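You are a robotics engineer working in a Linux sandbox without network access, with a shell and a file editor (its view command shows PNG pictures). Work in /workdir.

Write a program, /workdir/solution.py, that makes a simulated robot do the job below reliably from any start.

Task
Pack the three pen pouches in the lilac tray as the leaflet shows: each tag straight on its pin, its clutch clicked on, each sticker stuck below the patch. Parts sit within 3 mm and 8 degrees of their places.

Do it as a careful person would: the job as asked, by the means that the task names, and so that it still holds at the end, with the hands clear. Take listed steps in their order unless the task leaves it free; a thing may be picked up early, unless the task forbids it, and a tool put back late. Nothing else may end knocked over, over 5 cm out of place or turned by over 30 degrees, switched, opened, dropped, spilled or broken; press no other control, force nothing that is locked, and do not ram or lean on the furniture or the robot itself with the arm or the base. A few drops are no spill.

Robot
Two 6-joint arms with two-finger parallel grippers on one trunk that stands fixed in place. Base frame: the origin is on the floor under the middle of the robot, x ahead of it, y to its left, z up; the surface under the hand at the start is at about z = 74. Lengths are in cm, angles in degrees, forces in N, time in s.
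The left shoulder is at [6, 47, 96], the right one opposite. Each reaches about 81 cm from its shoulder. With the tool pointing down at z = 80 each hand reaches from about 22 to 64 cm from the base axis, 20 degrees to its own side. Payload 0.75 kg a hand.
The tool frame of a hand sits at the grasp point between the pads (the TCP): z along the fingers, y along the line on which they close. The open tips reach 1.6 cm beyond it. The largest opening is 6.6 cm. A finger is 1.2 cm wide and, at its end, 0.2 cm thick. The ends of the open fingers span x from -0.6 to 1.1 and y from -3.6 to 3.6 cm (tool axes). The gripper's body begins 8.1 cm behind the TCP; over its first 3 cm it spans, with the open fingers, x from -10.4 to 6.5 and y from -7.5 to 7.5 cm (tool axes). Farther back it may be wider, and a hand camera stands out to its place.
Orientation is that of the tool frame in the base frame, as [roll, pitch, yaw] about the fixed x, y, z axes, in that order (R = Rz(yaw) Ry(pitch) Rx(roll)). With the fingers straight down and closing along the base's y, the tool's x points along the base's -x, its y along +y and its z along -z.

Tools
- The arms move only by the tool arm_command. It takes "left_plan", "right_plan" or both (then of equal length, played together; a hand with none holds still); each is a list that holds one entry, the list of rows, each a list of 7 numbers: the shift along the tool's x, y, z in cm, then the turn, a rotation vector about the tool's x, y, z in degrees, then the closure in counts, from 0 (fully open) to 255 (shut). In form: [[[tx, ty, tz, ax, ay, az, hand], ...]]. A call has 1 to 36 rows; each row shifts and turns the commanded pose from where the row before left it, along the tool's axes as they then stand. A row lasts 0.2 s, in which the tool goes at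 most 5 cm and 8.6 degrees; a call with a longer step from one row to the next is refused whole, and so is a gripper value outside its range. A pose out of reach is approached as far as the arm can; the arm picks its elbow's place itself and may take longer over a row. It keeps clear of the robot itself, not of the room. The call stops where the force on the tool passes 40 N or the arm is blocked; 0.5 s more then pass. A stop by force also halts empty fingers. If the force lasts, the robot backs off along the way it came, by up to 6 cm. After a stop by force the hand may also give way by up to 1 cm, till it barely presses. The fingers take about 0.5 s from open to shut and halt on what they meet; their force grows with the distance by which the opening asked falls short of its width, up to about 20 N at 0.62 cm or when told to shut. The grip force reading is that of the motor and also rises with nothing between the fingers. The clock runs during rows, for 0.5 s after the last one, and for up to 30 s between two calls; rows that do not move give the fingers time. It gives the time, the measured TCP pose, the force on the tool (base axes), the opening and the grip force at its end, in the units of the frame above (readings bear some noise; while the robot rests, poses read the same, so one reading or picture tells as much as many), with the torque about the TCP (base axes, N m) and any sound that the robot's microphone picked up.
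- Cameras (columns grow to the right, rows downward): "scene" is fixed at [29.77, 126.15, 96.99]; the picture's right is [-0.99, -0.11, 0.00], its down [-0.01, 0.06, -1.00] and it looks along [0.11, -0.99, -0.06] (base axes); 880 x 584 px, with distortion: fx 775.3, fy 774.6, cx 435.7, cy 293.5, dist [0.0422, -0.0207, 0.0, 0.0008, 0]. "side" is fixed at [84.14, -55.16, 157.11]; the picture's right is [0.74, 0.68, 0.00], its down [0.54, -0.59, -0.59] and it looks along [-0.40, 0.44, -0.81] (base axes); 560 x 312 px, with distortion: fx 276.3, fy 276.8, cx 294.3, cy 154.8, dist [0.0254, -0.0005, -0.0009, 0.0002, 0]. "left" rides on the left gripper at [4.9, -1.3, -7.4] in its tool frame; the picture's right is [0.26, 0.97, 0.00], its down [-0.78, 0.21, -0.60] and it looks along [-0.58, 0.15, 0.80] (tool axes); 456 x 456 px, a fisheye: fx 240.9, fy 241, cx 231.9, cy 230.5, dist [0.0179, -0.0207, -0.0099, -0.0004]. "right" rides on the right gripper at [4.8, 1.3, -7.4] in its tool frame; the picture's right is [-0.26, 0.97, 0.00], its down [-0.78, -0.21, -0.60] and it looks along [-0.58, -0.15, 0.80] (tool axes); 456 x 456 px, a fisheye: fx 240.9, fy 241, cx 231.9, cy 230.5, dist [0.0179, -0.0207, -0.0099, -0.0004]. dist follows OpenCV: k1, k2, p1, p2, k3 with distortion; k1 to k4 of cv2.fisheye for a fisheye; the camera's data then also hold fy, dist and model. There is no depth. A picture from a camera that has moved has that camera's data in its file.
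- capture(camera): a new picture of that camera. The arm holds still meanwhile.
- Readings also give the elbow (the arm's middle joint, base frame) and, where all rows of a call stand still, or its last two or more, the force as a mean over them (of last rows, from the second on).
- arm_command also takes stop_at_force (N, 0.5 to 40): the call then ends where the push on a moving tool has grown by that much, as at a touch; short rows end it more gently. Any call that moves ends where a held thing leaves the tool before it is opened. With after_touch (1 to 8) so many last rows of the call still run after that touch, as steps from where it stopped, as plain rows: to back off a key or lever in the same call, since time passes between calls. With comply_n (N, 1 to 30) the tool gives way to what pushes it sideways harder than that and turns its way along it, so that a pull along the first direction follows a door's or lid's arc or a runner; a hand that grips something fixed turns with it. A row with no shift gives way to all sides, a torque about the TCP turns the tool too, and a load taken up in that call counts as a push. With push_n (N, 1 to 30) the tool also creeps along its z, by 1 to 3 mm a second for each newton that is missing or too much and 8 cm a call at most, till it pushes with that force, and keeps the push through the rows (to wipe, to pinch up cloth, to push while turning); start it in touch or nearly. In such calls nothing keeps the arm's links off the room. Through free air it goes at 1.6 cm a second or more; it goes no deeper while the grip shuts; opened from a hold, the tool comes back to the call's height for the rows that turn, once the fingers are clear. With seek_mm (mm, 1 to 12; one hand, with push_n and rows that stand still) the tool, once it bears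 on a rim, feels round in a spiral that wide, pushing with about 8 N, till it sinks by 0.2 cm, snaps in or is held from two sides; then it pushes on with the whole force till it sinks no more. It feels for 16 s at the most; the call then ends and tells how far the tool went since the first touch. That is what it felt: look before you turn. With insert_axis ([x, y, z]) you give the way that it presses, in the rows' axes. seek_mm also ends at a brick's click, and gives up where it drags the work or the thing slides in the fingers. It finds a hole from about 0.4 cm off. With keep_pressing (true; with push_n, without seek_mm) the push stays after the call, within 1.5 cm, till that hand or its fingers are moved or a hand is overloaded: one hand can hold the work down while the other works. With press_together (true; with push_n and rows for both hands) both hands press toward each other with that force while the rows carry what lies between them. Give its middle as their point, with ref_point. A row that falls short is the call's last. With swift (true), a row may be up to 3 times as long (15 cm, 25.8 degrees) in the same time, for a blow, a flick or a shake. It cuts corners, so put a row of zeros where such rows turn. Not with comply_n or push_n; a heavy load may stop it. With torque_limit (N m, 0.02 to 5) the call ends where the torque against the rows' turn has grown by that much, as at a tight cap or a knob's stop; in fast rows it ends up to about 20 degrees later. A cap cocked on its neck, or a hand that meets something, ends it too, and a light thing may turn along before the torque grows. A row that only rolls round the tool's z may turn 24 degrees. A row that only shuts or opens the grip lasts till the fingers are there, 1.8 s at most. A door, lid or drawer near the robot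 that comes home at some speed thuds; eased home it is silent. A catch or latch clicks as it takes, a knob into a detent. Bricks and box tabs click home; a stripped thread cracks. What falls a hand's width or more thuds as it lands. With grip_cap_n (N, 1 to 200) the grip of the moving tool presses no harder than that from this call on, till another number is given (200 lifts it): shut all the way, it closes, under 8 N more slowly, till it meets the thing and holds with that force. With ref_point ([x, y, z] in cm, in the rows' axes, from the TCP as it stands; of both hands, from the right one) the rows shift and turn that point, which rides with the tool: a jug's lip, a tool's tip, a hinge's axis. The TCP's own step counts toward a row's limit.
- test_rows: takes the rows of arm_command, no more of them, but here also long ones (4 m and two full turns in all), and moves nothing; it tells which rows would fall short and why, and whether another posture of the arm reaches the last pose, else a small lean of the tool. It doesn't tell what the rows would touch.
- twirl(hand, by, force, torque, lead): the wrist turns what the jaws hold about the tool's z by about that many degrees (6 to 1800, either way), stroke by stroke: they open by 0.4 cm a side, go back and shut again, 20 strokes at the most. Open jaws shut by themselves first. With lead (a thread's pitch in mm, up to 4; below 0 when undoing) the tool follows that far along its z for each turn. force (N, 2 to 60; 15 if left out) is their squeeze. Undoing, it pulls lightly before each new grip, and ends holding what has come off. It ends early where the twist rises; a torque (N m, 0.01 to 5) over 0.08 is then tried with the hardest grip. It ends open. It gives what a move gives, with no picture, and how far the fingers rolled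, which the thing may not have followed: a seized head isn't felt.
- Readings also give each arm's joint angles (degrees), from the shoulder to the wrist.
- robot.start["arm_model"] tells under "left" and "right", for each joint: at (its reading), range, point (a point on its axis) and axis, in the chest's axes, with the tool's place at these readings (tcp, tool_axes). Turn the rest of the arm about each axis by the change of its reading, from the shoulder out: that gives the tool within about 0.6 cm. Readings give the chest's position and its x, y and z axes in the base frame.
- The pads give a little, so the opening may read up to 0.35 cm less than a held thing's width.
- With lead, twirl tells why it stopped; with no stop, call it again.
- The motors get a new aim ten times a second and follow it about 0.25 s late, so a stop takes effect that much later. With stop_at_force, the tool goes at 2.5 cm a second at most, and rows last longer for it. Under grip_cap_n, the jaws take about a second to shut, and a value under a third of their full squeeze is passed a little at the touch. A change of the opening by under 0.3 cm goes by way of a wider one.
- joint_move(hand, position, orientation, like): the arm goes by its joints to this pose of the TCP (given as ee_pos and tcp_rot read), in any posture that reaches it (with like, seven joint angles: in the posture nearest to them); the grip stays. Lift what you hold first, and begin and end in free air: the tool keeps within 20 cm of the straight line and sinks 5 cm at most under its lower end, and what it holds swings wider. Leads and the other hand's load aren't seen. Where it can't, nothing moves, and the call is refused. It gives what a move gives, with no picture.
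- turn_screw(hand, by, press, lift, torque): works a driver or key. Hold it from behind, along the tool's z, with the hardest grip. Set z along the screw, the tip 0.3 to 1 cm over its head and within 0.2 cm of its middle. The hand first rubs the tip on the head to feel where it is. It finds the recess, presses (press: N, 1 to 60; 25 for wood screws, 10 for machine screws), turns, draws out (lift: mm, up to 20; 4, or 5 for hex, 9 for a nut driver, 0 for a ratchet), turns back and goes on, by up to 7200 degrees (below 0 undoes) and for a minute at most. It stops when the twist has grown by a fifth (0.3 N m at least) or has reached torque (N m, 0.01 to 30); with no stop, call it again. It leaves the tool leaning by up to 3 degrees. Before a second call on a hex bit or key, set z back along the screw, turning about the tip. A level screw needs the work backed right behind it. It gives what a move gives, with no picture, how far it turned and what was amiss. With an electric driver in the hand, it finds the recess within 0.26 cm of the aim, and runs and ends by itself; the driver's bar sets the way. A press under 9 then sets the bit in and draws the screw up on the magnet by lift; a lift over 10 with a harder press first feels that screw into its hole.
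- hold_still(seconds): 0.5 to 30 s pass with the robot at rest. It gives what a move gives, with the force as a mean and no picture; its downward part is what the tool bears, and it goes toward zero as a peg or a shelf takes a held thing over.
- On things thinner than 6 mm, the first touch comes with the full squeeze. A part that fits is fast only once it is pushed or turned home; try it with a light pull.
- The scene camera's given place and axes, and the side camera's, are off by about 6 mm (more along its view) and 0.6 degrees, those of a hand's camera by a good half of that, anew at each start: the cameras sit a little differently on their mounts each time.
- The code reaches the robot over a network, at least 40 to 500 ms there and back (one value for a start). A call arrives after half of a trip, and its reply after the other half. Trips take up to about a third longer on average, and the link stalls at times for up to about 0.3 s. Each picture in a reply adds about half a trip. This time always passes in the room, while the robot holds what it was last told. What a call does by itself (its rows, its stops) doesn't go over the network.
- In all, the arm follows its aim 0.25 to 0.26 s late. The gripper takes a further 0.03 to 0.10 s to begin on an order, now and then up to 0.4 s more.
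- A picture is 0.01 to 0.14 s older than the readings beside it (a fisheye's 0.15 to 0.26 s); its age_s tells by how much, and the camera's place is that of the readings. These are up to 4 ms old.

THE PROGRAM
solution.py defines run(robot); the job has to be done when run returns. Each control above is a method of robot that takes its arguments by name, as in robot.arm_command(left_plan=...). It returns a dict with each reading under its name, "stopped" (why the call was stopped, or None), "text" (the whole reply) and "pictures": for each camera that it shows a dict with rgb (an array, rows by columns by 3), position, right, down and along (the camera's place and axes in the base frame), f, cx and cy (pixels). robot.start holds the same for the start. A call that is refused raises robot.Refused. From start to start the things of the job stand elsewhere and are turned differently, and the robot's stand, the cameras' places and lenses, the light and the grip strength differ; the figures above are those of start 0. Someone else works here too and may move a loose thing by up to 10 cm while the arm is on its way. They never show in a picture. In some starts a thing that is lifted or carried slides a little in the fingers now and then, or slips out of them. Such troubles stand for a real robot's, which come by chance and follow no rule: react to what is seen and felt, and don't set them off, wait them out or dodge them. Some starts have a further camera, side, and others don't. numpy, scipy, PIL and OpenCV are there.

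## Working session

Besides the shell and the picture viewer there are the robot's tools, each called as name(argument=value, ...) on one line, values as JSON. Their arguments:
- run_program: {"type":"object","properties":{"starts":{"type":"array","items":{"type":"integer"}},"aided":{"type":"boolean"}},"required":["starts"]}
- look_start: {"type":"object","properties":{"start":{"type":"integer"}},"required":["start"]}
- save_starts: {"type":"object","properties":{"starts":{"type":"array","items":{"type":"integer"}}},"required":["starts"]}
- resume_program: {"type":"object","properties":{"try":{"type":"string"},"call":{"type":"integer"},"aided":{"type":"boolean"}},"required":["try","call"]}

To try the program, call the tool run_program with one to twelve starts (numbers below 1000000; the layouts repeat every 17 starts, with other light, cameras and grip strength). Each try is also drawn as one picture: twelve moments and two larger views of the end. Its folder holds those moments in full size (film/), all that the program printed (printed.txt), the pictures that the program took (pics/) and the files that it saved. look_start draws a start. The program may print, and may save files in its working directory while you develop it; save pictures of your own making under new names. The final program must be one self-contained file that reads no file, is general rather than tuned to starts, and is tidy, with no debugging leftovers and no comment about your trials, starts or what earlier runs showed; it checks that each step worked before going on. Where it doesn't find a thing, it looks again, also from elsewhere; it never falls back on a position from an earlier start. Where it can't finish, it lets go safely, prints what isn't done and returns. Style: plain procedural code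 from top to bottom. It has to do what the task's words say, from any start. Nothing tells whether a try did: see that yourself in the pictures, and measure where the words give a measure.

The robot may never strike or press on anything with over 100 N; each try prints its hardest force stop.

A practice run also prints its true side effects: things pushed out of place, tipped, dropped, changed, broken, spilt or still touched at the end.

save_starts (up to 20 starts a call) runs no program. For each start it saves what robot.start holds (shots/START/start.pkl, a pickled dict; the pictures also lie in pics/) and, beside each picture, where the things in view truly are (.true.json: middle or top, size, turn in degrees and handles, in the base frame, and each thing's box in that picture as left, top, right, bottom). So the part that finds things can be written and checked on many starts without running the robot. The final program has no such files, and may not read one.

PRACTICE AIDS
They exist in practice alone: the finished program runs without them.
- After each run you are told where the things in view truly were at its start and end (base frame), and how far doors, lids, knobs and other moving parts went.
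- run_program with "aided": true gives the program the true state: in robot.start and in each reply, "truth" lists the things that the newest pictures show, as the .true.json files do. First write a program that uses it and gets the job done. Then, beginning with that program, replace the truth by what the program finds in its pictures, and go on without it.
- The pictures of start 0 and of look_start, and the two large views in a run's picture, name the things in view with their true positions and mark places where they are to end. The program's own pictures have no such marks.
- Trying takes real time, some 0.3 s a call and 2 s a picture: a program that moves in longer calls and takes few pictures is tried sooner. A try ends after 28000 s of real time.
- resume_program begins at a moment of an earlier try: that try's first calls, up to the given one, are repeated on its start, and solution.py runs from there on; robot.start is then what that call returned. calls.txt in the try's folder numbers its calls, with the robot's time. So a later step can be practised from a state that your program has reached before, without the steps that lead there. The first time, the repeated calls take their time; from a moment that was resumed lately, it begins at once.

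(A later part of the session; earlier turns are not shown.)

```bash
cd /workdir && cat src/85_handle.py
```

```text
# ---------------------------------------------------------------- picking and placing

PATCH_MARKS = oblong(PATCH_AT, 0, 0, 2.1, 2.1, 0.1)[::6]
# Where the clutch is aimed, try after try, from where the pin seems to be: along and across the camera's view.
PIN_SEARCH = 0.09 * np.array([(0, 0, 0), (-1, 0, 0), (1, 0, 0), (-2, 0, 0), (2, 0, 0), (0, 1, 0), (0, -1, 0),
                              (-1, 1, 0), (1, -1, 0), (-1, -1, 0), (1, 1, 0), (0, 0, 0)])


def holds(arm, kind):
    return kind.width[0] < arm.opening < kind.width[1]


def finger_room(job, thing, tip):
    """How far fingers that hold a thing at this pose stay from all else; below nought they would touch first."""
    return clearance(blocks_of(job, others(job, thing)), apply(tip, finger_points(thing.kind.gap + 0.1)))


def find_again(job, move):
    """Look at a thing from close above its grip; True if it lies as planned."""
    arm, thing, kind = move.arm, move.thing, move.thing.kind
    for lift in (3, 6.5):
        travel(job, arm, viewpoint(job, arm, move.start @ move.grip, apply(thing.pose, kind.hull), lift))
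        view = look(arm)
        pose = kind.see(job, view, thing.pose)
        if pose is not None:
            break
    else:
        job.mishaps.append((arm, move.start @ move.grip))
        forget(job, thing, thing.pose[:3, 3])
        note_things(job, view)
        return False
    planned, colour = move.start, thing.colour
    thing.pose, thing.distance = settled(pose), 0
    thing.colour = colour_of(view, pose) if kind is POUCH else None
    note_rail(job, thing)
    move.start = min(variants(kind, thing.pose), key=lambda each: np.linalg.norm(turn_between(planned, each)))
    return (thing.colour == colour and apart(move.start, planned) < 1.5 and abs(move.start - planned)[2, 3] < 0.8
            and np.linalg.norm(turn_between(planned, move.start)) < 14 * DEG)


def reach_down(job, move, tip):
    """Lower the open fingers round a thing; True if they stand at the depth of its grip.

    A thin thing that lies flat is taken with the fingertips resting on the ground beside it.
    """
    arm, kind, depth = move.arm, move.thing.kind, tip[2, 3]
    if not (travel(job, arm, raised(tip, 2.6))
            and home_in(arm, tip[:3, 3] + (0, 0, 1.0), tolerance=0.2 if kind is POUCH else 0.12)):
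        return False
    if kind in DISCS and finger_room(altered(job, rails=[]), move.thing, raised(tip, -0.3)) < 0:
        sink_to(arm, depth - 0.4, push=1.5, step=0.22)
    elif kind is STICKER:
        sink_to(arm, depth, step=0.3, within=0.1, still=6)
    else:
        sink_to(arm, depth + 0.05, step=0.5)
    return place_of(arm)[2] < depth + 0.3


def clear_of_rail(tag, tip):
    """A grip on a tag, turned a little where the fingers' corners would pinch the rail under it as well."""
    slant = wrapped(2 * np.arctan2(-tip[0, 1], tip[1, 1])) / 2
    excess = np.clip(slant - np.clip(slant, -48.5 * DEG, 48.5 * DEG), -7 * DEG, 7 * DEG)
    return level(tag.pose[:3, 3], -excess) @ frame(-tag.pose[:3, 3]) @ tip


def pick(job, move):
    """Take a thing up; the answer is its pose in the fingertips' frame, or None.  What feels heavy is set down again."""
    arm, thing, kind = move.arm, move.thing, move.thing.kind
    if arm.closure != closure_for(kind.opening):
        set_fingers(arm, kind.opening)
    if not find_again(job, move):
        return None
    tip = move.start @ move.grip
    if kind is TAG and is_on_rail(job, thing):
        tip = clear_of_rail(thing, tip)
    if reach_down(job, move, tip):
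        for squeeze in (7, 20) if kind is TAG else (20,):
            set_fingers(arm, 0, squeeze)
    held = frame(apply(inverse(tip_pose(arm)), tip[:3, 3]) * (1, 0, 1)) @ inverse(move.grip)
    if arm.closure == 255 and holds(arm, kind):
        if rise(arm, 2.5) and holds(arm, kind) and arm.force[2] > -12:
            job.things = others(job, thing)
            return held
        sink_to(arm, tip[2, 3] + 0.3, push=3)
    thing.failures += 1
    job.mishaps.append((arm, tip))
    let_go(arm, kind.opening)
    return None


def let_go(arm, opening):
    arm.load = []
    set_fingers(arm, opening)
    rise(arm, 2.5)


def see_held(job, view, kind, held):
    """A held thing's pose in the fingertips' frame, as the picture shows it; a small tilt is taken for noise."""
    tip = view.pose @ view.tips
    if kind is CLUTCH:
        fit = fit_clutch(view, tip @ held, [0.3, 0.3, 0.08, 0.02, 0.02, 0])
        pose = fit.pose if fit.share > 0.5 else None
    else:
        pose = see_pouch(job, view, tip @ held, [0]) if kind is POUCH else kind.see(job, view, tip @ held)
    if pose is None:
        return held
    seen = inverse(tip) @ pose
    change = inverse(held) @ seen
    if tilt_of(change) > (6 if kind is POUCH else 4) * DEG:
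        return seen
    if kind is not POUCH or abs(yaw_of(change)) > 3 * DEG:
        held = held @ level(ORIGIN, yaw_of(change))
    return shifted(held, apply(seen, kind.lead) - apply(held, kind.lead))


def lies_true(job, move, held, goal):
    """Whether a new picture shows the held thing level and right over its goal."""
    kind, view = move.thing.kind, look(move.arm)
    pose = inverse(goal) @ view.pose @ view.tips @ see_held(job, view, kind, held)
    shift = apply(pose, kind.lead) - kind.lead
    return np.hypot(*shift[:2]) < 0.2 and tilt_of(pose) < 12 * DEG and abs(yaw_of(pose)) < 6 * DEG


def click_on(arm, foot, seat):
    """Feel a clutch onto the pin's tip and push it home; True once it has clicked."""
    arm.heard = ""
    sink_to(arm, seat[2] + 1.0, foot, push=2.5, step=0.3)
    sink_to(arm, seat[2] + 0.35, foot, push=2.5, step=0.2)
    for _ in range(10 if place_of(arm, foot)[2] < seat[2] + 0.55 else 0):
        if "snap" in arm.heard or arm.force[2] > arm.drag + 9:
            break
        slide(arm, (0, 0, -0.25))
    return "snap" in arm.heard


def lower(job, move, held, goal, attempt):
    """Bring a held thing down onto its goal; True once it is there."""
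    arm, thing, kind = move.arm, move.thing, move.thing.kind
    if kind is STICKER:
        goal = shifted(goal, arm.meant[:, 2] * (-0.25, -0.25, 0))      # leaning fingers skid ahead as they press
    lead, target = apply(held, kind.lead), apply(goal, kind.lead)
    if kind is CLUTCH and move.colour:
        target += about_z(yaw_of(camera_pose(arm)[:, [2]])) @ PIN_SEARCH[attempt]
    if not home_in(arm, target + (0, 0, kind.hover), lead, kind.tolerance if move.colour else 0.12):
        return False
    if kind is CLUTCH and move.colour:
        return click_on(arm, lead, target)
    rest = target[2] + max(0, -finger_room(job, thing, goal @ inverse(held)))
    sink_to(arm, rest + (0.3 if kind is STICKER else 0), lead, push=3, step=0.4)
    if move.colour and kind is not POUCH and not lies_true(job, move, held, goal):
        return False
    if kind is STICKER:
        sink_to(arm, rest - 0.3, lead, push=4, step=0.2)
    return place_of(arm, lead)[2] < rest + 0.4


def deliver(job, move, held):
    """Carry a held thing to the move's end and set it down; True if it got there.

    An end in the tray is aimed at only once the tray or the pouch has been seen from near by.
    """
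    arm, thing, kind, goal = move.arm, move.thing, move.thing.kind, move.end
    pouch = placed(job, POUCH, move.colour) if move.colour and kind is not POUCH else None
    in_tray = bool(pouch) or kind is POUCH and is_over_tray(job, goal)
    tip = goal @ move.grip
    for attempt in range(len(PIN_SEARCH) if pouch and kind is CLUTCH else 4):
        for extra in (0, 2, 6, 12, 1, 4):
            marks = apply(pouch.pose, PATCH_MARKS) if pouch else apply(goal, lattice(3, 3, 3)).reshape(-1, 3)
            arm.load = [apply(held, kind.hull)]
            travel(job, arm, viewpoint(job, arm, tip, marks, kind.hover + 1.2 + extra))
            if not holds(arm, kind):
                return False
            view, before = look(arm), pouch.pose if pouch else job.tray
            held = see_held(job, view, kind, held)
            mask_out(view, apply(view.pose @ view.tips @ held, kind.hull))
            seen = not in_tray or (sight_pouch(job, view, pouch) if pouch else sight_tray(job, view))
            moved = (pouch.pose if pouch else job.tray) @ inverse(before)
            goal, tip = moved @ goal, moved @ tip
            if seen and extra < 10:
                break
        else:
            return False
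        tip = goal @ inverse(held)
        if not (np.isfinite(strain(arm, tip)) and body_clearance(job, blocks_of(job, job.things), tip) > 0.3):
            tip = goal @ move.grip
        thing.pose = goal
        if travel(job, arm, raised(tip, kind.hover + 1.7)) and holds(arm, kind) and lower(job, move, held, goal, attempt):
            return True
        if not holds(arm, kind):
            return False
        rise(arm, 2)
    return False


def press_down(arm, sticker):
    """Press a sticker's middle with the shut fingertips."""
    set_fingers(arm, 0)
    corner = finger_corners(0)[0, 0] * (1, 0, 1)
    corner = corner[np.argmin((corner @ arm.meant.T)[:, 2])] * (abs(arm.meant[2, 0]) > 0.05)
    if home_in(arm, sticker.pose[:3, 3] + (0, 0, 0.8), corner, 0.35):
        sink_to(arm, sticker.pose[2, 3] - 0.8, corner, push=5, step=0.35)
    rise(arm, 2.5)
    set_fingers(arm, STICKER.opening)


def carry_out(job, move):
    """Pick a thing up and put it where the move ends, or else back where it lay."""
    arm, thing, kind = move.arm, move.thing, move.thing.kind
    held = pick(job, move)
    if held is None:
        return
    done = deliver(job, move, held)
    if not done and holds(arm, kind):
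        thing.failures += 1
        job.mishaps.append((arm, move.end @ move.grip))
        move = altered(move, end=move.start, rest=move.start, colour=None)
        done = deliver(job, move, held)
    if not done and holds(arm, kind):
        sink_to(arm, TABLE, push=3)
    lost_at, arm.heard = place_of(arm), ""
    let_go(arm, kind.release)
    if not done:
        return forget(job, thing, lost_at)
    thing.pose = thing.pose @ inverse(move.end) @ move.rest
    job.things.append(thing)
    if move.colour and kind is CLUTCH:
        thing.home = None if "pop" in arm.heard else move.colour
    elif move.colour:
        if kind is STICKER:
            press_down(arm, thing)
        check(job, thing, move.colour, arm)
    thing.failures += bool(move.colour and not thing.home)


# ---------------------------------------------------------------- checking

def is_in_place(thing, miss):
    """Whether a thing that lies like this from its goal may stay; a tag on its pin can be turned straight later."""
    kind = thing.kind
    shift = apply(miss, kind.lead) - kind.lead
    reach = 0.29 if kind is POUCH or thing.failures > 1 else 0.245
    return (tilt_of(miss) < 8 * DEG and abs(yaw_of(miss)) < (16 if kind is TAG else 6.5) * DEG
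            and np.hypot(*shift[:2]) < reach and abs(shift[2]) < 0.4)


def check(job, thing, colour, arm=None):
    """Look whether a thing is in its place, from near where an arm stands and then from elsewhere."""
    kind, pouch = thing.kind, placed(job, POUCH, colour)
    clutch = placed(job, CLUTCH, colour) if kind is TAG else None
    marks = np.vstack([apply(thing.pose, kind.hull), apply((pouch or thing).pose, PATCH_MARKS)])
    for swing in (None, 0, 30, -30)[arm is None:]:
        if swing is None:
            travel(job, arm, viewpoint(job, arm, frame(place_of(arm), arm.meant), marks, 0.5))
        view = look(arm) if swing is None else look_at(job, marks.mean(axis=0), 5, swing)
        seen = sight_tray(job, view) if kind is POUCH else sight_pouch(job, view, pouch)
        if clutch:
            mask_out(view, apply(clutch.pose, CLUTCH_HULL))
        pose = kind.see(job, view, thing.pose)
        if pose is not None and seen:
            break
    if pose is not None:
        thing.pose = settled(pose)
        thing.home = colour if clutch or seen and is_in_place(thing, inverse(goal_of(job, kind, colour)) @ pose) else None
    elif not clutch:
        forget(job, thing, thing.pose[:3, 3])


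def is_askew(job, tag):
    return bool(tag.home) and abs(yaw_of(inverse(goal_of(job, TAG, tag.home)) @ tag.pose)) > 5.5 * DEG


def straighten(job, tag):
    """Pinch a pouch at its tag's rear leaves: the tag is barely narrower than the pouch, so this turns it straight."""
    pouch = placed(job, POUCH, tag.home)
    costs = holding_costs(job, PINCH, pouch.pose[None])[0]
    grip, hand = np.unravel_index(np.argmin(costs), costs.shape)
    arm, grip = job.arms[HANDS[hand]], PINCH.grips[grip]
    set_fingers(arm, FULL_OPENING)
    travel(job, arm, viewpoint(job, arm, pouch.pose @ grip, apply(pouch.pose, PATCH_MARKS), 3))
    if sight_pouch(job, look(arm), pouch):
        tip = pouch.pose @ grip
        if (travel(job, arm, raised(tip, 2.8)) and home_in(arm, tip[:3, 3] + (0, 0, 1.2), tolerance=0.1)
                and sink_to(arm, tip[2, 3], push=3, step=0.4)):
            set_fingers(arm, 0, 7)
        let_go(arm, FULL_OPENING)
    check(job, tag, tag.home, arm)


def review(job, kinds):
    """Look once more at the placed things of these kinds, and turn tags straight that have swivelled."""
    for kind, colour in product(kinds, POCKETS):
        if placed(job, kind, colour):
            check(job, placed(job, kind, colour), colour)
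    for tag in things_of(job, TAG) * 3:
        if is_askew(job, tag):
            straighten(job, tag)


def do_step(job, kind):
    """Put all things of one kind in their places; where no move is found, look more closely, then at everything afresh."""
    stuck = 0
    for _ in range(40):
        if not open_places(job, kind) or stuck > 4:
            break
        if not all_known(job, kind):
            search(job, [kind])
        elif stuck > 1:
            job.things = [thing for thing in job.things if thing.home]
            search(job, KINDS)
        if stuck:
            look_closely(job, kind)
        for pouch in things_of(job, POUCH):
            if kind is POUCH and is_fallen(pouch.pose):
                look_at_side(job, pouch)
        move = next_move(job, kind)
        stuck = 0 if move else stuck + 1
        if move:
            carry_out(job, move)


def pack(job):
    """Follow the leaflet: pouches, tags, clutches, stickers."""
    if not (find_tray(job) and all(calibrate(job, arm) for arm in job.arms.values())):
        return print("The tray wasn't made out.")
    job.hint = np.array([0, 25, 0])
    search(job, KINDS)
    for kind, reviewed in ((POUCH, []), (TAG, []), (CLUTCH, [TAG]), (STICKER, [TAG, STICKER])):
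        do_step(job, kind)
        review(job, reviewed)
    if open_places(job, STICKER):
        do_step(job, STICKER)


def withdraw(job):
    """Set down what is still held, and take the hand well clear."""
    arm = job.working
    if arm and arm.load:
        sink_to(arm, TABLE, push=3)
        let_go(arm, FULL_OPENING)
    if arm:
        park(job, arm)


def run(robot):
    job = new_job(robot)
    try:
        pack(job)
    except (robot.Refused, RuntimeError) as trouble:
        print("The work had to stop:", trouble)
    with suppress(robot.Refused, RuntimeError):
        withdraw(job)
    for kind, colour in product(KINDS, POCKETS):
        if not placed(job, kind, colour):
            print(f"Not done: the {colour} pouch" + ("" if kind is POUCH else f"'s {kind.name}") + " isn't in its place.")
    for tag in things_of(job, TAG):
        if is_askew(job, tag):
            print(f"Not done: the {tag.home} pouch's tag isn't quite straight.")
```

```bash
cd /workdir && cat src/30_motion.py src/40_camera.py src/45_edges.py src/48_fingers.py
```

```text
# ---------------------------------------------------------------- motion

def play(arm, aims, closure=None, still=2, **options):
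    """Lead the arm through joint commands, one row each, and read where it has come to rest."""
    closures = np.broadcast_to(arm.closure if closure is None else closure, len(aims) + still)
    rows, pose = [], forward(arm, arm.aim)
    for aim in aims:
        following = forward(arm, aim)
        step = inverse(pose) @ following
        rows.append([*step[:3, 3], *Rotation.from_matrix(step[:3, :3]).as_rotvec(degrees=True)])
        pose = following
    rows = np.column_stack([rows + [[0] * 6] * still, closures]).astype(float).tolist()
    for first in range(0, len(rows), 36):
        reply = arm.robot.arm_command(**{arm.hand + "_plan": [rows[first:first + 36]]}, **options)
        take_readings(arm, reply)
        stopped = reply["stopped"] or any("out of reach" in name for name in reply)
        if stopped:
            break
    arm.closure = closures[-1]
    if stopped:
        arm.aim = arm.q.copy()
    elif len(aims):
        arm.aim = np.array(aims[-1])
    return not stopped


def in_rows(arm, corners, step):
    """Cut a path through joint space into rows no longer than step, with a soft start and stop."""
    path = np.vstack([corners[:1]] + [np.linspace(a, b, 7)[1:] for a, b in zip(corners[:-1], corners[1:])])
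    poses = [forward(arm, q) for q in path]
    needs = [max(np.linalg.norm(b[:3, 3] - a[:3, 3]) / step, np.linalg.norm(turn_between(a, b)) / (7 * DEG),
                 np.abs(change[:3]).max() / (1.5 * step * DEG), np.abs(change).max() / (9 * DEG)) + 1e-6
             for a, b, change in zip(poses[:-1], poses[1:], np.diff(path, axis=0))]
    marks = np.r_[0, np.cumsum(needs)]
    count = int(marks[-1]) + 4
    speeds = np.minimum(1, (np.minimum(np.arange(count), np.arange(count)[::-1]) + 0.5) / 3)
    reached = np.cumsum(speeds) / speeds.sum() * marks[-1]
    return list(np.stack([np.interp(reached, marks, column) for column in path.T], axis=1))


def learn_slack(arm, before):
    """A joint that has just moved shows where that edge of its slack lies.

    A lead far outside the usual slack means that the robot's command isn't where it was taken to be.
    """
    lead = np.clip(arm.aim - arm.q, SLACK[0] - SLACK_DOUBT, SLACK[1] + SLACK_DOUBT)
    moved, width = arm.q - before, SLACK[1] - SLACK[0]
    low = np.clip(arm.slack[0], lead - width, lead)
    low = np.where(moved > 0.1 * DEG, lead - width, np.where(moved < -0.1 * DEG, lead, low))
    arm.aim, arm.slack = arm.q + lead, np.array([low, low + width])


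def follow(arm, path, step=3.0):
    """Move through joint positions, with the slack of each joint that moves taken up."""
    corners, before, q, lead = [arm.aim], arm.q, arm.q, arm.slack.mean(axis=0)
    for following in np.clip(path, arm.limits[0] + 0.5 * DEG, arm.limits[1] - 0.5 * DEG):
        before, q = q, following
        lead = np.where(np.abs(q - before) < 0.012 * DEG, lead, np.where(q > before, arm.slack[1], arm.slack[0]))
        corners.append(q + lead)
    arrived = play(arm, in_rows(arm, corners, step))
    if arrived:
        learn_slack(arm, np.where((arm.q - before) * (q - before) > 0, before, arm.q))
    return arrived


def go(arm, *tips, step=3.0):
    arm.meant = tips[-1][:3, :3]
    return follow(arm, [joints_for(arm, tip) for tip in tips], step)


def rise(arm, height):
    """Lift the fingertips straight up, turned as they are; the joints' slack is taken up first."""
    path = joints_for(arm, np.array([raised(tip_pose(arm), lift) for lift in (0, 0.05, height / 3, height * 2 / 3, height)]))
    return follow(arm, arm.q + path[1:] - path[0], 1.0)


def slide(arm, *shifts, still=2):
    """Shift the commanded pose without turning it; small turns would jolt the wrist."""
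    pose, aims = forward(arm, arm.aim), []
    for shift in shifts:
        count = max(1, round(np.linalg.norm(shift) / 0.4))
        aims += [backward(arm, shifted(pose, np.multiply(shift, (k + 1) / count))) for k in range(count)]
        pose = shifted(pose, shift)
    return play(arm, aims, still=still)


def place_of(arm, point=ORIGIN):
    """Where a point that rides with the fingertips is."""
    return apply(tip_pose(arm), point)


def sink_to(arm, height, point=ORIGIN, push=4.0, step=0.6, within=0.12, still=2):
    """Lower a point that rides with the fingertips to a height; False if it meets something or stalls first."""
    lefts = [np.inf] * 10
    for _ in range(40):
        lefts.append(place_of(arm, point)[2] - height)
        if lefts[-1] < within:
            return True
        before = arm.q
        if (lefts[-11] - lefts[-1] < 0.25 or not slide(arm, (0, 0, -np.clip(0.85 * lefts[-1], 0.2, step)), still=still)
                or arm.force[2] > arm.drag + push):
            break
        if arm.force[2] < arm.drag + 0.7:
            learn_slack(arm, before)
    return False


def home_in(arm, goal, point=ORIGIN, tolerance=0.15, tries=7):
    """Bring a point that rides with the fingertips onto a goal in free air, from above.

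    The joints stick, so a small miss can't be corrected in place: the hand draws back and comes in
    again the same way, with its command shifted by what was missed.  On the way down it feels how
    much of the force reading is the joints' own drag.
    """
    aside = about_z(heading(arm, goal))[:, 1]
    goal = goal + 0.04 * aside                    # the arm's swing creeps on a little the way it came
    for attempt in range(tries):
        shift = (goal - place_of(arm, point)) * (1 if attempt < 2 else 0.6) + (0, 0, 0.15)
        if not slide(arm, (0, 0, shift[2] + 2), shift * (1, 1, 0) + 0.9 * aside, -0.9 * aside - (0, 0, 0.8), (0, 0, -1.2)):
            return False
        arm.drag = np.clip(arm.force[2], arm.drag if attempt else 2, 5)
        if not sink_to(arm, goal[2], point, within=0.3):
            return False
        miss = goal - place_of(arm, point)
        if np.hypot(*miss[:2]) < tolerance + 0.012 * attempt and miss[2] < 0.25:
            break
    return np.hypot(*miss[:2]) < tolerance + 0.15


def closure_for(opening):
    return np.clip(np.round(255 * (1 - opening / FULL_OPENING)), 0, 255)


def set_fingers(arm, opening, squeeze=20):
    return play(arm, [], closure_for(opening), still=6, grip_cap_n=squeeze)


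# ---------------------------------------------------------------- cameras

def stated_camera(picture):
    u, _, vt = np.linalg.svd(np.array([picture["right"], picture["down"], picture["along"]], float).T)
    return frame(picture["position"], u @ vt)


def develop(view, rgb):
    """Give a view its colours, freed of their cast by the grey of the fingers, and its images in linear light."""
    cast = (np.median(rgb[view.lens > view.clear], axis=0) + 4) / (1.09, 1, 0.88)
    view.rgb = np.float32(rgb * cast[1] / cast)
    red, green, blue = np.moveaxis(255 * (view.rgb / 255) ** 1.9, 2, 0).copy()
    view.grey, view.green, view.yellow = (red + green + blue) / 3, green, (red + green) / 2 - 3 * blue


def view_of(arm, picture):
    arm.q = sharpened(arm, arm.q, stated_camera(picture) @ inverse(arm.mount), 0.0002)
    view = SimpleNamespace(arm=arm, q=arm.q.copy(), pose=camera_pose(arm), tips=arm.tips, opening=arm.opening,
                           focal=np.array([picture["f"], picture["fy"]]),
                           centre=np.array([picture["cx"], picture["cy"]]), dist=picture["dist"])
    rows, columns = np.indices(picture["rgb"].shape[:2])
    view.clear = np.float32(np.hypot(columns - view.centre[0], rows - view.centre[1]) < 1.02 * view.focal[0])
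    view.clear[:3] = view.clear[-3:] = view.clear[:, :3] = view.clear[:, -3:] = 0
    view.lens = view.clear.copy()
    mask_fingers(view)
    develop(view, np.float32(picture["rgb"]))
    return view


def look(arm):
    return view_of(arm, arm.robot.capture(camera=arm.hand)["pictures"][arm.hand])


def altered(view, **changes):
    return SimpleNamespace(**{**vars(view), **changes})


def stretch(view, angle):
    k, square = view.dist, angle * angle
    return 1 + square * (k[0] + square * (k[1] + square * (k[2] + square * k[3])))


def project(view, points):
    """The pixels of world points; those beyond the lens's rim land far outside the picture."""
    local = (np.asarray(points, float) - view.pose[:3, 3]) @ view.pose[:3, :3]
    radius = np.hypot(local[..., :1], local[..., 1:2]) + 1e-9
    angle = np.arctan2(radius, local[..., 2:])
    return view.centre + view.focal * local[..., :2] / radius * np.where(angle < 1.2, angle * stretch(view, angle), 9)


def rays(view, pixels):
    flat = (np.asarray(pixels, float) - view.centre) / view.focal
    radius = angle = np.linalg.norm(flat, axis=-1, keepdims=True) + 1e-9
    for _ in range(8):
        angle = radius / stretch(view, angle)
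    return np.concatenate([flat / radius * np.sin(angle), np.cos(angle)], axis=-1) @ view.pose[:3, :3].T


def on_level(view, pixels, height):
    """Where the rays of these pixels meet a level plane."""
    along = rays(view, pixels)
    return view.pose[:3, 3] + along * (height - view.pose[2, 3]) / np.minimum(along[..., 2:], -0.02)


def sample(image, pixels):
    pixels = np.asarray(pixels, np.float32)
    grid = pixels if pixels.ndim == 3 else pixels.reshape(-1, 1, 2)
    return cv2.remap(image, grid, None, cv2.INTER_LINEAR).reshape(pixels.shape[:-1] + image.shape[2:])


def lattice(half_x, half_y, cell):
    x, y = np.meshgrid(*(np.arange(-round(half / cell), round(half / cell) + 1) * cell for half in (half_x, half_y)),
                       indexing="ij")
    return np.stack([x, y, 0 * x], axis=-1)


def plan_view(view, pose, half_x, half_y, cell):
    """The picture laid flat on the x-y plane of a pose: its colours, where they count, and the places."""
    places = apply(pose, lattice(half_x, half_y, cell))
    pixels = project(view, places)
    return sample(view.rgb, pixels), sample(view.clear, pixels) > 0.9, places


def blurred(image, width):
    return cv2.GaussianBlur(image.astype(np.float32), (0, 0), width)


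# ---------------------------------------------------------------- fitting outlines

def outline(corners, spacing, sign=1):
    """Rows of point and direction along a closed line; the side to the left is the brighter for sign 1."""
    corners = np.asarray(corners, float)
    loop = np.vstack([corners, corners[:1]])
    length = np.r_[0, np.cumsum(np.linalg.norm(np.diff(loop, axis=0), axis=1))]
    count = max(8, round(length[-1] / spacing))
    marks = (np.arange(count) + 0.5) * length[-1] / count
    behind, points, ahead = (np.stack([np.interp(marks + lead, length, column) for column in loop.T], axis=1)
                             for lead in (-0.02, 0, 0.02))
    return np.hstack([points, sign * (ahead - behind) / np.linalg.norm(ahead - behind, axis=1, keepdims=True)])


def circle(x, y, z, radius):
    angles = np.linspace(0, 2 * np.pi, 72, endpoint=False)
    return np.stack([x + radius * np.cos(angles), y + radius * np.sin(angles), z + 0 * angles], axis=1)


def oblong(x, y, z, half_x, half_y, radius):
    """A rectangle with round corners, counter-clockwise."""
    points = circle(0, 0, 0, radius)
    signs = np.repeat([(1, 1, 0), (-1, 1, 0), (-1, -1, 0), (1, -1, 0)], 18, axis=0)
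    return points + signs * (half_x - radius, half_y - radius, 0) + (x, y, z)


def find_edges(view, image, pose, edges, reach, least):
    """For each model edge: the nearest fitting step in the image, its normal, and whether there is one."""
    points = apply(pose, edges[:, :3])
    pixels = project(view, points)
    along = project(view, points + 0.01 * edges[:, 3:] @ pose[:3, :3].T) - pixels
    normals = np.stack([along[:, 1], -along[:, 0]], axis=1) / (np.linalg.norm(along, axis=1, keepdims=True) + 1e-12)
    steps = np.arange(-reach - 1.5, reach + 1.51, 0.5)
    profile = sample(image, pixels[:, None] + steps[:, None] * normals[:, None])
    rise, steps = profile[:, 4:] - profile[:, :-4], steps[2:-2]
    peaks = (rise[:, 1:-1] >= rise[:, :-2]) & (rise[:, 1:-1] > rise[:, 2:])
    best = np.argmax(rise[:, 1:-1] * peaks * np.exp(-0.7 * (steps[1:-1] / reach) ** 2), axis=1)
    rows = np.arange(len(edges))
    before, top, after = (rise[rows, best + k] for k in range(3))
    offsets = steps[best + 1] + np.clip(0.25 * (after - before) / np.maximum(2 * top - before - after, 1e-6), -0.25, 0.25)
    targets = pixels + offsets[:, None] * normals
    visible = sample(view.clear, pixels) > 0.9
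    return targets, normals, visible & peaks[rows, best] & (top > least), visible


def fit_outline(view, image, pose, edges, spread, reaches=(6, 3, 2), least=10):
    """Lay a model's edges on those of an image.

    spread says how far the pose may be off along and about its own axes.  The answer holds the pose,
    its covariance, the share of edges in view, the share of those found in place and their mean miss.
    """
    spread, six = np.asarray(spread, float) + 1e-6, np.zeros(6)
    for reach in reaches:
        targets, normals, found, visible = find_edges(view, image, pose @ twist(six), edges, reach, least)
        for softness in (reach / 2, reach / 3, reach / 5):
            misses = [np.sum((project(view, apply(pose @ twist(six + step), edges[:, :3])) - targets) * normals, axis=1)
                      for step in np.vstack([np.zeros(6), np.eye(6) * 1e-4])]
            slope = (np.array(misses[1:]) - misses[0]).T / 1e-4
            weights = found / (1 + (misses[0] / softness) ** 2) ** 2 / 0.5 ** 2
            covariance = np.linalg.inv((slope.T * weights) @ slope + np.diag(spread ** -2))
            six -= covariance @ ((slope.T * weights) @ misses[0] + six / spread ** 2)
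    good = found & (np.abs(misses[0]) < 0.9)
    return SimpleNamespace(pose=pose @ twist(six), covariance=covariance, seen=visible.mean(),
                           share=good.sum() / max(visible.sum(), 1), good=good, visible=visible,
                           miss=np.where(found, np.minimum(np.abs(misses[0]), 2), 2)[visible].sum() / max(visible.sum(), 1))


def seek_outline(view, image, pose, edges, reach, yaws=(0,), cell=0.06, step=20):
    """Slide a flat model over the x-y plane of a pose: the best poses first, each with its share of edges."""
    rim = int(np.abs(edges[:, :2]).max() * 1.42 / cell) + 1
    half = np.round(np.broadcast_to(reach, 2) / cell).astype(int)
    pixels = project(view, apply(pose, lattice(*(half + rim) * cell, cell)))
    slopes = np.array(np.gradient(blurred(sample(image, pixels), 1.2))) * 3 * (sample(view.clear, pixels) > 0.9)
    slopes /= np.hypot(step, np.hypot(*slopes))
    scores = []
    for yaw in yaws:
        kernels = np.zeros((2, 2 * rim + 1, 2 * rim + 1), np.float32)
        i, j, _ = np.round(edges[:, :3] @ about_z(yaw).T / cell).astype(int).T + rim
        for kernel, normal in zip(kernels, (edges[:, 3:] @ about_z(yaw + np.pi / 2).T).T):
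            np.add.at(kernel, (i, j), normal / len(edges))
        scores.append(sum(cv2.matchTemplate(np.float32(slope), kernel, cv2.TM_CCORR) for slope, kernel in zip(slopes, kernels)))
    best = np.max(scores, axis=0)
    peaks = np.argwhere((best == cv2.dilate(best, np.ones((rim, rim)))) & (best > 0.1))
    found = [(best[i, j], pose @ level([*(np.array([i, j]) - half) * cell, 0], yaws[np.argmax([s[i, j] for s in scores])]))
             for i, j in peaks]
    return sorted(found, key=lambda each: -each[0])


def silhouette(view, pose, hull, spacing, sign=1):
    """The outline of a convex body as this view sees it; the body is the brighter side for sign 1."""
    local = apply(inverse(view.pose) @ pose, hull)
    order = cv2.convexHull(np.float32(local[:, :2] / np.maximum(local[:, 2:], 0.5)), clockwise=True, returnPoints=False)
    return outline(hull[order[:, 0]], spacing, sign)


# ---------------------------------------------------------------- fingers

FULL_OPENING = 6.6
# Cross-sections of a finger from its tip back: z, far and near x, inner and outer y.
FINGER_SECTIONS = np.array([(0, -0.49, 0.49, -0.02, 0.17), (-3.5, -1.75, 1.19, 0.33, 1.71),
                            (-5.2, -2.3, 2.0, 0.5, 3.6), (-6.5, -2.7, 2.7, 0.6, 4.0), (-9.7, -2.7, 2.7, 0.8, 4.0)])


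def finger_corners(opening):
    """The corners of both fingers' cross-sections in the fingertips' frame: finger, section, corner."""
    return np.array([[[(x, side * (opening / 2 + y), z) for x in (far, near) for y in (inner, outer)]
                      for z, far, near, inner, outer in FINGER_SECTIONS] for side in (1, -1)])


def finger_edges(opening):
    rows = []
    for side, (tip, middle, *_) in zip((1, -1), finger_corners(opening)):
        for a, b, first, last in ((middle[0], tip[0], 0, 0.9), (tip[0], tip[2], 0.2, 0.8), (tip[3], middle[3], 0.07, 0.7)):
            rows += [np.r_[a + part * (b - a), side * (b - a)] for part in np.linspace(first, last, 12)]
    return np.array(rows)


def mask_out(view, points, margin=2):
    """Mark what lies behind the convex hull of some world points as hidden."""
    local = (points - view.pose[:3, 3]) @ view.pose[:3, :3]
    local[:, 2] = np.maximum(local[:, 2], 0.3 * np.hypot(local[:, 0], local[:, 1]))
    hull = cv2.convexHull((local[:, :2] / local[:, 2:]).astype(np.float32))[:, 0]
    hull = np.vstack([np.linspace(a, b, 12) for a, b in zip(hull, np.roll(hull, -1, axis=0))])
    angle = np.arctan(np.linalg.norm(hull, axis=1, keepdims=True)) + 1e-9
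    pixels = np.int32(np.round(view.centre + view.focal * hull / np.tan(angle) * angle * stretch(view, angle)))
    cv2.fillPoly(view.clear, [pixels], 0)
    cv2.polylines(view.clear, [pixels], True, 0, 2 * margin + 1)


def mask_fingers(view):
    tip = view.pose @ view.tips
    for sections in finger_corners(view.opening):
        for pair in zip(sections[:-1], sections[1:]):
            mask_out(view, apply(tip, np.vstack(pair)))


def locate_fingers(arm, views):
    """Measure where the open fingertips lie before the hand's camera."""
    guess = inverse(arm.mount @ twist(arm.errors[MOUNT])) @ frame(FINGERTIP)
    shifts = []
    for view in views:
        bare = altered(view, pose=np.eye(4), clear=view.lens)
        fit = fit_outline(bare, view.grey, guess, finger_edges(FULL_OPENING), [0.5] * 3 + [0.003] * 3, (12, 8, 4, 2))
        if fit.share > 0.75:
            shifts.append(six_of(inverse(guess) @ fit.pose))
    arm.tips = guess @ twist(np.median(shifts, axis=0) if shifts else np.zeros(6))
    arm.fingers_seen = bool(shifts)
```

```bash
cd /workdir && cat src/49_room.py tools/wrap.py tools/devsol.py tools/st.py tools/t66.py tools/ed.py
```

```text
# ---------------------------------------------------------------- keeping clear

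TABLE, BOARD, RAIL, POCKET_FLOOR = -2.5, -1.6, -0.4, -1.2      # heights over the tray's top
WORK_AREA = np.array([(-19, -53), (27, 58)])                   # the part of the table on which things may lie
LEAFLET_FOOT, LEAFLET_LEAN, SIDE_WALL = 17.0, 30 * DEG, -53.0
SAFE_HEIGHT = 6.5                                              # nothing on the table reaches up to here
RECOIL = np.array([0, -9, 6, 0, 0, 0]) * DEG
TRAY_HALF = (9.8, 12.3)
# The tray's pocket floors, ribs, sides and ends: middle of the top and half sizes.
TRAY_PARTS = ([((0, 0, POCKET_FLOOR), TRAY_HALF)] + [((0, y, 0), (9.8, 1.25)) for y in (4, -4)]
              + [((0, y, 0), (9.8, 0.8)) for y in (11.5, -11.5)] + [((x, 0, 0), (0.7, 12.3)) for x in (9.1, -9.1)])
# Points on the gripper's body, its motor, its camera and the wrist, in the fingertips' frame.
BODY_POINTS = np.vstack([list(product(np.linspace(-10.75, 6.15, 9), np.linspace(-7.5, 7.5, 8), (-9.7, -12.7))),
                         [(x, y, z) for x, z in ((-12.5, -13.5), (6.2, -8.2), (3, -7.5), (5, -22), (-5, -22))
                          for y in (-3.2, -1.6, 0, 1.6, 3.2)]])
# The front and the top of the robot's own plate from a shoulder, and balls (middle and radius) that must stay off it.
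PLATE = np.array([12.0, -12.5])
HAND_BALLS = np.array([(x, side * y, z, radius) for side in (1, -1) for x, y, z, radius in
                       ((0, 3, -3.5, 1), (0, 3, -6.5, 3.8), (0, 3, -12, 5.2), (1, 6, -8, 1), (6, 0, -9, 1.5))])


def block(pose, half):
    """An obstacle: all that lies under a rectangle in the x-y plane of a pose."""
    return SimpleNamespace(top=pose[2, 3], half=np.array([*half, 0]), into=inverse(pose))


def block_round(thing):
    upright = level(ORIGIN, yaw_of(thing.pose))
    points = apply(inverse(upright) @ thing.pose, thing.kind.hull)
    half, high = np.ptp(points, axis=0)[:2] / 2, points.max(axis=0)
    return block(upright @ frame(high - (*half, 0)), half)


def blocks_of(job, things):
    """The table, the board, the tray, the rails and these things as obstacles."""
    blocks = [block(level((0, 0, TABLE)), (999, 999)), block(level((-0.8, 0, BOARD)), (12, 39))] + job.rails
    blocks += [block(job.tray @ frame(place), half) for place, half in TRAY_PARTS]
    for thing in things:
        pose = level(thing.pose[:3, 3]) if thing.kind is CLUTCH else thing.pose
        if tilt_of(pose) > 44 * DEG:
            blocks.append(block_round(thing))
        else:
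            blocks += [block(pose @ frame(place), half) for place, half in thing.kind.parts]
    return blocks


def heights(blocks, points):
    """The height of the topmost obstacle at each point."""
    return np.max([np.where((np.abs(apply(each.into, points)) < each.half)[..., :2].all(axis=-1), each.top, TABLE)
                   for each in blocks], axis=0)


def clearance(blocks, points):
    """How far points stay from some obstacles."""
    least = 99
    for each in blocks:
        local = apply(each.into, points)
        local[:, :2] = np.abs(local[:, :2])
        least = min(least, (local - each.half).max(axis=1).min())
    return least


def finger_points(opening):
    corners = finger_corners(opening)
    return np.vstack([np.linspace(corners[:, k], corners[:, k + 1], count).reshape(-1, 3) for k, count in enumerate((9, 3, 3))])


def from_plate(job, points):
    """How far points lie before and above the front edge of the robot's plate."""
    arm = job.arms["right"]
    return (points - apply(arm.base, arm.shoulder))[..., [0, 2]] - PLATE


def is_behind_plate(job, eyes, place):
    """Whether the robot's plate hides a place from cameras."""
    (back, up), (ahead, down) = from_plate(job, eyes).T, from_plate(job, place)
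    return (back < 0.5) & (up * ahead - down * back < 1.5 * (ahead - back))


def leaflet_foot(job, y):
    """How near the leaflet's foot may come: it stands about square to the tray, beyond all that has been seen on the table."""
    seen_x, seen_y = np.transpose(job.before_leaflet)
    return np.maximum(LEAFLET_FOOT, (seen_x + 1.5 - 0.27 * np.abs(y[:, None] - seen_y)).max(axis=1))


def body_clearance(job, blocks, tip):
    """How far the gripper's body stays from obstacles, the leaning leaflet, the side wall and the robot's plate."""
    points = apply(tip, BODY_POINTS)
    x, y, z = points.T
    wall = min(SIDE_WALL, apply(job.arms["right"].base, job.arms["right"].shoulder)[1] - 15)
    plate = np.linalg.norm(np.maximum(from_plate(job, apply(tip, HAND_BALLS[:, :3])), 0), axis=1) - HAND_BALLS[:, 3] - 0.5
    return min(clearance(blocks, points), (leaflet_foot(job, y) + (z - TABLE) * np.tan(LEAFLET_LEAN) - x).min() + 1,
               (y - wall).min(), plate.min())


def is_clear(job, arm, tip, margin):
    """Whether the hand, with what it carries, keeps a margin all round at this pose."""
    blocks = blocks_of(job, job.things)
    return (clearance(blocks, apply(tip, np.vstack([finger_points(arm.opening), *arm.load]))) > margin
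            and body_clearance(job, blocks, tip) > margin)


def travel(job, arm, tip):
    """Go up, across and down to a pose in free air, with the other arm out of the way; a stopped arm draws up and back."""
    if job.working not in (arm, None):
        park(job, job.working)
    job.working, here = arm, frame(place_of(arm), arm.meant)
    if apart(here, tip) < 9 and np.linalg.norm(turn_between(here, tip)) < 20 * DEG:
        corners = [raised(pose, max(here[2, 3], tip[2, 3] + 0.5) - pose[2, 3]) for pose in (here, tip)]
        if all(is_clear(job, arm, frame(place, arm.meant), 0.8) for place in np.linspace(*np.array(corners)[:, :3, 3], 5)):
            return go(arm, *corners, tip, step=2)
    points = np.vstack([BODY_POINTS, finger_points(arm.opening), *arm.load])
    lifts = [max(0, SAFE_HEIGHT + 0.5 - apply(pose, points)[:, 2].min()) for pose in (here, tip)]
    ways = []
    for more, draw in ((0, 0), (2, 0), (5, 0), (10, 0), (6, 7), (14, 14)):
        corners = [shifted(pose, about_z(heading(arm, pose[:3, 3])) @ (-draw, 0, lift + more))
                   for pose, lift in zip((here, tip), lifts)]
        across = [tip_pose(arm, q) for q in np.linspace(*joints_for(arm, np.array(corners)), 14)[1:-1]]
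        room = min(min(apply(pose, points)[:, 2].min() - SAFE_HEIGHT, body_clearance(job, [], pose)) for pose in across)
        ways.append((room, [raised(here, lifts[0]), *corners, raised(tip, lifts[1]), tip]))
        if room > 0:
            break
    arrived = go(arm, *max(ways, key=lambda way: way[0])[1])
    if not arrived:
        follow(arm, [arm.q + RECOIL], 1.5)
    return arrived


def park(job, arm):
    for _ in range(4):
        job.working = arm
        if travel(job, arm, pointing(apply(arm.base, arm.shoulder + (22, 0, 2)))):
            job.working = None
            return
    raise RuntimeError(f"the {arm.hand} arm can't get clear")


def look_at(job, place, distance, swing=0, face=None):
    """A picture of a place, with open fingertips pointing at it from about that far; face is an upright side to be seen."""
    options = []
    for arm, turn, pitch, more in product(job.arms.values(), (0, -30, 30), range(0, 56, 11), (0, 4, 8, 14, 22)):
        tip = backed(pointing(place, heading(arm, place) + (turn + swing) * DEG, pitch * DEG), distance + more)
        eye = (tip @ inverse(arm.tips))[:3, 3]
        hidden = is_behind_plate(job, eye, place) + (0 if face is None else max(0, 0.75 - abs(facing(face, eye))))
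        cost = strain(arm, tip) + (pitch / 25) ** 2 + abs(turn) / 40 + more / 3 + (arm is not job.working) + 20 * hidden
        options.append((cost, arm, tip))
    options.sort(key=lambda option: option[0])
    _, arm, tip = next((option for option in options if is_clear(job, *option[1:], 3)), options[0])
    travel(job, arm, tip)
    if arm.closure:
        set_fingers(arm, FULL_OPENING)
    return look(arm)


def viewpoint(job, arm, tip, marks, lift):
    """A pose near tip, turned like it and higher by lift or more, from which the hand's camera sees the marks."""
    view = altered(arm.view, pose=inverse(arm.tips), tips=arm.tips, opening=arm.opening, clear=arm.view.lens.copy())
    mask_fingers(view)
    for points in arm.load:
        mask_out(view, points)
    shifts = np.array(list(product((0, -2, 2, -4, 4, -6), (0, -2, 2, -4, 4), (0, 1.5, 3, 5, 8))))
    poses = np.array([shifted(tip, shift + (0, 0, lift)) for shift in shifts])
    hidden = np.array([np.mean(sample(view.clear, project(view, apply(inverse(pose), marks))) < 0.9) for pose in poses])
    hidden += 1.0 * is_behind_plate(job, (poses @ inverse(arm.tips))[:, :3, 3], marks.mean(axis=0))
    costs = np.linalg.norm(shifts, axis=1) / 4 + 15 * hidden + strain(arm, poses) / 2
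    return next((pose for pose in poses[np.argsort(costs)] if is_clear(job, arm, pose, 1.2)), raised(tip, lift + 5))


"""Development wrapper: logs what core does, and saves the job so that a try can be resumed."""
from dev import *
import io,time,traceback,os
class Abort(Exception): pass
class W: limit=900;forgets=8;robot=None;log=[];states={};replies={};job=None;lines=[];C=None;truth=None
class Robot:
    def __init__(s,r,n): s.r=r;s.n=n;s.start=r.start;s.Refused=r.Refused
    def __getattr__(s,name):
        f=getattr(s.r,name)
        def g(**k):
            if s.n>=W.limit or W.forgets<=0: raise Abort
            s.n+=1;r=f(**k)
            if name=='capture': W.truth=truth(r) if 'truth' in r else None
            else:
                W.replies[s.n]={k:v for k,v in r.items() if k not in('pictures','truth','text')};W.replies[s.n]['who']=[f.name for f in traceback.extract_stack()[-7:-2]]
                h='left' if 'left_plan' in k else 'right';W.replies[s.n]['hand']=h
                if W.job:
                    a=copy.copy(W.job.arms[h]);take_readings(a,r);W.replies[s.n]['tip']=np.round(place_of(a),2)
                if r['stopped'] or r.get('heard'): say('  !!',(r['stopped'] or '')[:75],r.get('heard'),W.replies[s.n]['who'][-3:])
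            return r
        return g
def say(*a):
    W.lines.append(f'{W.robot.n} '+' '.join(str(x) for x in a))
class P(pickle.Pickler):
    def persistent_id(s,o):
        if o is W.robot: return 'robot'
        for k in KINDS:
            if o is k: return k.name
        if isinstance(o,SimpleNamespace) and hasattr(o,'grey'): return ('view',{k:v for k,v in vars(o).items() if k in('focal','centre','dist')})
class U(pickle.Unpickler):
    def persistent_load(s,p):
        if p=='robot': return W.robot
        if p[0]=='view':
            v=SimpleNamespace(**p[1]);v.rgb=np.zeros((456,456,3));v.clear=np.zeros((456,456));return unstrip(v)
        return {k.name:k for k in KINDS}[p]
def dumps(o): b=io.BytesIO();P(b).dump(o);return b.getvalue()
def loads(b): return U(io.BytesIO(b)).load()
def hand(T): return f"y{np.arctan2(-T[0,1],T[1,1])/DEG:.0f}p{np.arctan2(-T[2,0],-T[2,2])/DEG:.0f}"
def pose(T): return None if T is None else f"({T[0,3]:.2f},{T[1,3]:.2f},{T[2,3]:.2f} y{yaw_of(T)/DEG:.0f} t{tilt_of(T)/DEG:.0f})"
def true_of(kind,T):
    if not W.truth or T is None or W.C is None: return ''
    c=[t for t in W.truth if kind.name in t['name'] and 'leaflet' not in t['name']]
    if not c: return ''
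    t=min(c,key=lambda t:np.linalg.norm(t['centre']-W.C-T[:3,3]));x=t['centre']-W.C
    return f"T({x[0]:.1f},{x[1]:.1f},{x[2]:.1f} y{wrapped((t['yaw']+90)*DEG)/DEG:.0f} t{t['tilt']})"
def hook(name,after=None,before=None):
    f=getattr(core,name,None)
    if f is None: return
    def g(*a,**k):
        x=before(*a,**k) if before else None
        r=f(*a,**k)
        if after: after(r,x,*a,**k)
        return r
    setattr(core,name,g)
def on_look(v,x,arm):
    names=[f.name for f in traceback.extract_stack()[:-2] if f.name not in('g','look_at')]
    if W.C is None and W.truth:
        t=[t for t in W.truth if 'tray' in t['name']]
        if t: W.C=np.array([*t[0]['centre'][:2],76.5])
    W.log.append((names[-1],strip(v),dict(call=W.robot.n,truth=W.truth,C=W.C,job=dumps(SimpleNamespace(tray=W.job.tray,rails=W.job.rails,things=W.job.things,arms=None)))))
def keep(job,kind): W.states[W.robot.n]=dumps((job,kind,W.C))
def install():
    hook('new_job',lambda r,x,robot:setattr(W,'job',r))
    hook('look',on_look)
    hook('calibrate',lambda r,x,job,arm:say('cal',arm.hand,len(arm.sightings),np.round(arm.errors[:9]/DEG,1),arm.fingers_seen))
    hook('search',lambda r,x,job,kinds:say('search',' '.join(f"{t.colour or t.kind.name[0]}({t.pose[0,3]:.0f},{t.pose[1,3]:.0f})" for t in job.things if t.kind in kinds)))
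    hook('next_move',lambda m,x,job,kind:say('MOVE',kind.name,*((m.arm.hand,f'{m.cost:.0f}',pose(m.start),hand(m.start@m.grip),'>',m.colour or pose(m.end),hand(m.end@m.grip)) if m else ('none',))),keep)
    hook('find_again',lambda r,x,job,m:say(' seen',f'v{len(W.log)-1}',r,pose(m.thing.pose),true_of(m.thing.kind,m.thing.pose)))
    hook('pick',lambda r,x,job,m:say(' picked',pose(None if r is None else m.grip@r),m.arm.opening))
    hook('see_held',lambda r,x,job,v,kind,held,*a,**k:say(' held',f'v{len(W.log)-1}','UNSEEN' if r is held else pose(inverse(held)@r),pose(v.pose@v.tips@r),true_of(kind,v.pose@v.tips@r)))
    hook('sight_pouch',lambda r,x,job,v,p:say(' patch',r and pose(p.pose)))
    hook('sight_tray',lambda r,x,job,v:say(' tray',r and pose(job.tray)))
    hook('home_in',lambda r,x,arm,goal,point=ORIGIN,*a,**k:say(' home',r,np.round(place_of(arm,point)-goal,2),f'{W.robot.n-x}c drag {arm.drag:.1f}'),lambda *a,**k:W.robot.n)
    hook('lower',lambda r,x,job,m,held,goal,*a:say(' lowered',r,np.round(place_of(m.arm,apply(held,m.thing.kind.lead))-apply(goal,m.thing.kind.lead),2),m.arm.force))
    hook('check',lambda r,x,job,t,c,*a:say(' CHECK',f'v{len(W.log)-1}',t.kind.name,c,t.home==c,pose(inverse(goal_of(job,t.kind,c))@t.pose),true_of(t.kind,t.pose)))
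    hook('look_at_side',lambda r,x,job,t:say(' side',f'v{len(W.log)-1}',pose(t.pose),np.round(t.pose[:3,2],2),any(t is e for e in job.things)))
    hook('straighten',None,lambda job,t:say('MOVE straighten none',t.home))
    hook('review',None,lambda job,k:(keep(job,STICKER),say('MOVE review none')))
    hook('reach_down',lambda r,x,job,m,tip:say(' reached',r,np.round(place_of(m.arm)-tip[:3,3],2),f'F {m.arm.force[2]-m.arm.drag:.1f}'))
    hook('forget',lambda r,x,job,t,p:(say(' FORGET',t.kind.name),setattr(W,'forgets',W.forgets-1)))
def main(robot,resume=None,kinds=None,then=None,limit=900):
    """resume: {start's chest/arm signature is not needed}: (run, call)"""
    W.limit=limit;t0=time.time();W.robot=Robot(robot,resume[1] if resume else 0);install()
    try:
        if resume:
            job,kind,W.C=loads(pickle.load(open(f'/workdir/runs/{resume[0]}/states.pkl','rb'))[resume[1]]);W.job=job
            for a in job.arms.values(): a.heard=""
            if not hasattr(job,"before_leaflet"): job.before_leaflet=[t.pose[:2,3] for t in job.things]
            if then: then(job)
            else:
                for k in kinds or KINDS[KINDS.index(kind):]: core.do_step(job,k)
        else: core.run(W.robot)
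    except Abort: say('ABORT');print('aborted')
    except BaseException: say(traceback.format_exc());print(traceback.format_exc()[-900:])
    finally:
        pickle.dump(W.log,open('log.pkl','wb'));pickle.dump(W.states,open('states.pkl','wb'));pickle.dump(W.replies,open('replies.pkl','wb'))
        open('trace.txt','w').write('\n'.join(W.lines)+'\n')
        print('calls',W.robot.n,'views',len(W.log),'real',round(time.time()-t0),'cpu',round(time.process_time()),'home',sum(1 for t in W.job.things if t.home))
import sys; sys.path.insert(0,'/workdir/tools')
import wrap
def run(robot): wrap.main(robot,limit=1100)
import wrap
from wrap import *
def state(run,call):
    W.robot=SimpleNamespace();S=pickle.load(open(f'/workdir/runs/{run}/states.pkl','rb'));job,kind,C=loads(S[call]);return job
def log(run):
    W.robot=SimpleNamespace();L=pickle.load(open(f'/workdir/runs/{run}/log.pkl','rb'));return L
def vj(L,k,arms=None):
    n,v,p=L[k];j=loads(p['job']);j.arms=arms;return unstrip(copy.copy(v)),j,p
def tru(p,name=''): return [(t['name'],np.round(np.array(t['centre'])-p['C'],2),t['yaw']+90,t['tilt']) for t in p['truth'] or [] if name in t['name']]
from st import *
R=pickle.load(open('/workdir/v/stickers.pkl','rb'))
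ang=np.arange(360)*DEG
def prof(r,radii=np.linspace(1.04,1.28,5)):
    xy=np.multiply.outer(radii,np.stack([np.cos(ang),np.sin(ang)],1));uv=np.float32(xy[...,::-1]/.03+60)
    return np.log(np.maximum(cv2.remap(r[4].astype(np.float32),uv,None,cv2.INTER_LINEAR),0)+5).mean(0),cv2.remap(np.float32(r[5]),uv,None,cv2.INTER_LINEAR).min(0)>.9
P=[prof(r) for r in R]
from scipy.ndimage import gaussian_filter1d as G
near=[p[0]-p[0].mean() for p,r in zip(P,R) if r[3]<13 and p[1].all()]
m=np.mean(near,0);m=m-G(m,25,mode='wrap')
if __name__=='__main__':
    print(len(near));print(np.round(G(m,2,mode='wrap')[::3]*100).astype(int).reshape(-1,15))
import glob
def rep(a,b,n=1):
    hits=[f for f in glob.glob('/workdir/src/*.py') if a in open(f).read()]
    assert len(hits)==1,(len(hits),a[:70])
    s=open(hits[0]).read();assert s.count(a)==n,(s.count(a),a[:70]);open(hits[0],'w').write(s.replace(a,b))
def func(name,new):
    import re
    for f in glob.glob('/workdir/src/*.py'):
        s=open(f).read();m=re.search(r'^def '+name+r'\(.*?(?=^\S|\Z)',s,re.S|re.M)
        if m:
            old=m.group(0);tail=old[len(old.rstrip('\n')):]
            open(f,'w').write(s[:m.start()]+(new.strip('\n')+tail if new.strip() else '')+s[m.end():]);return
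    raise KeyError(name)
```

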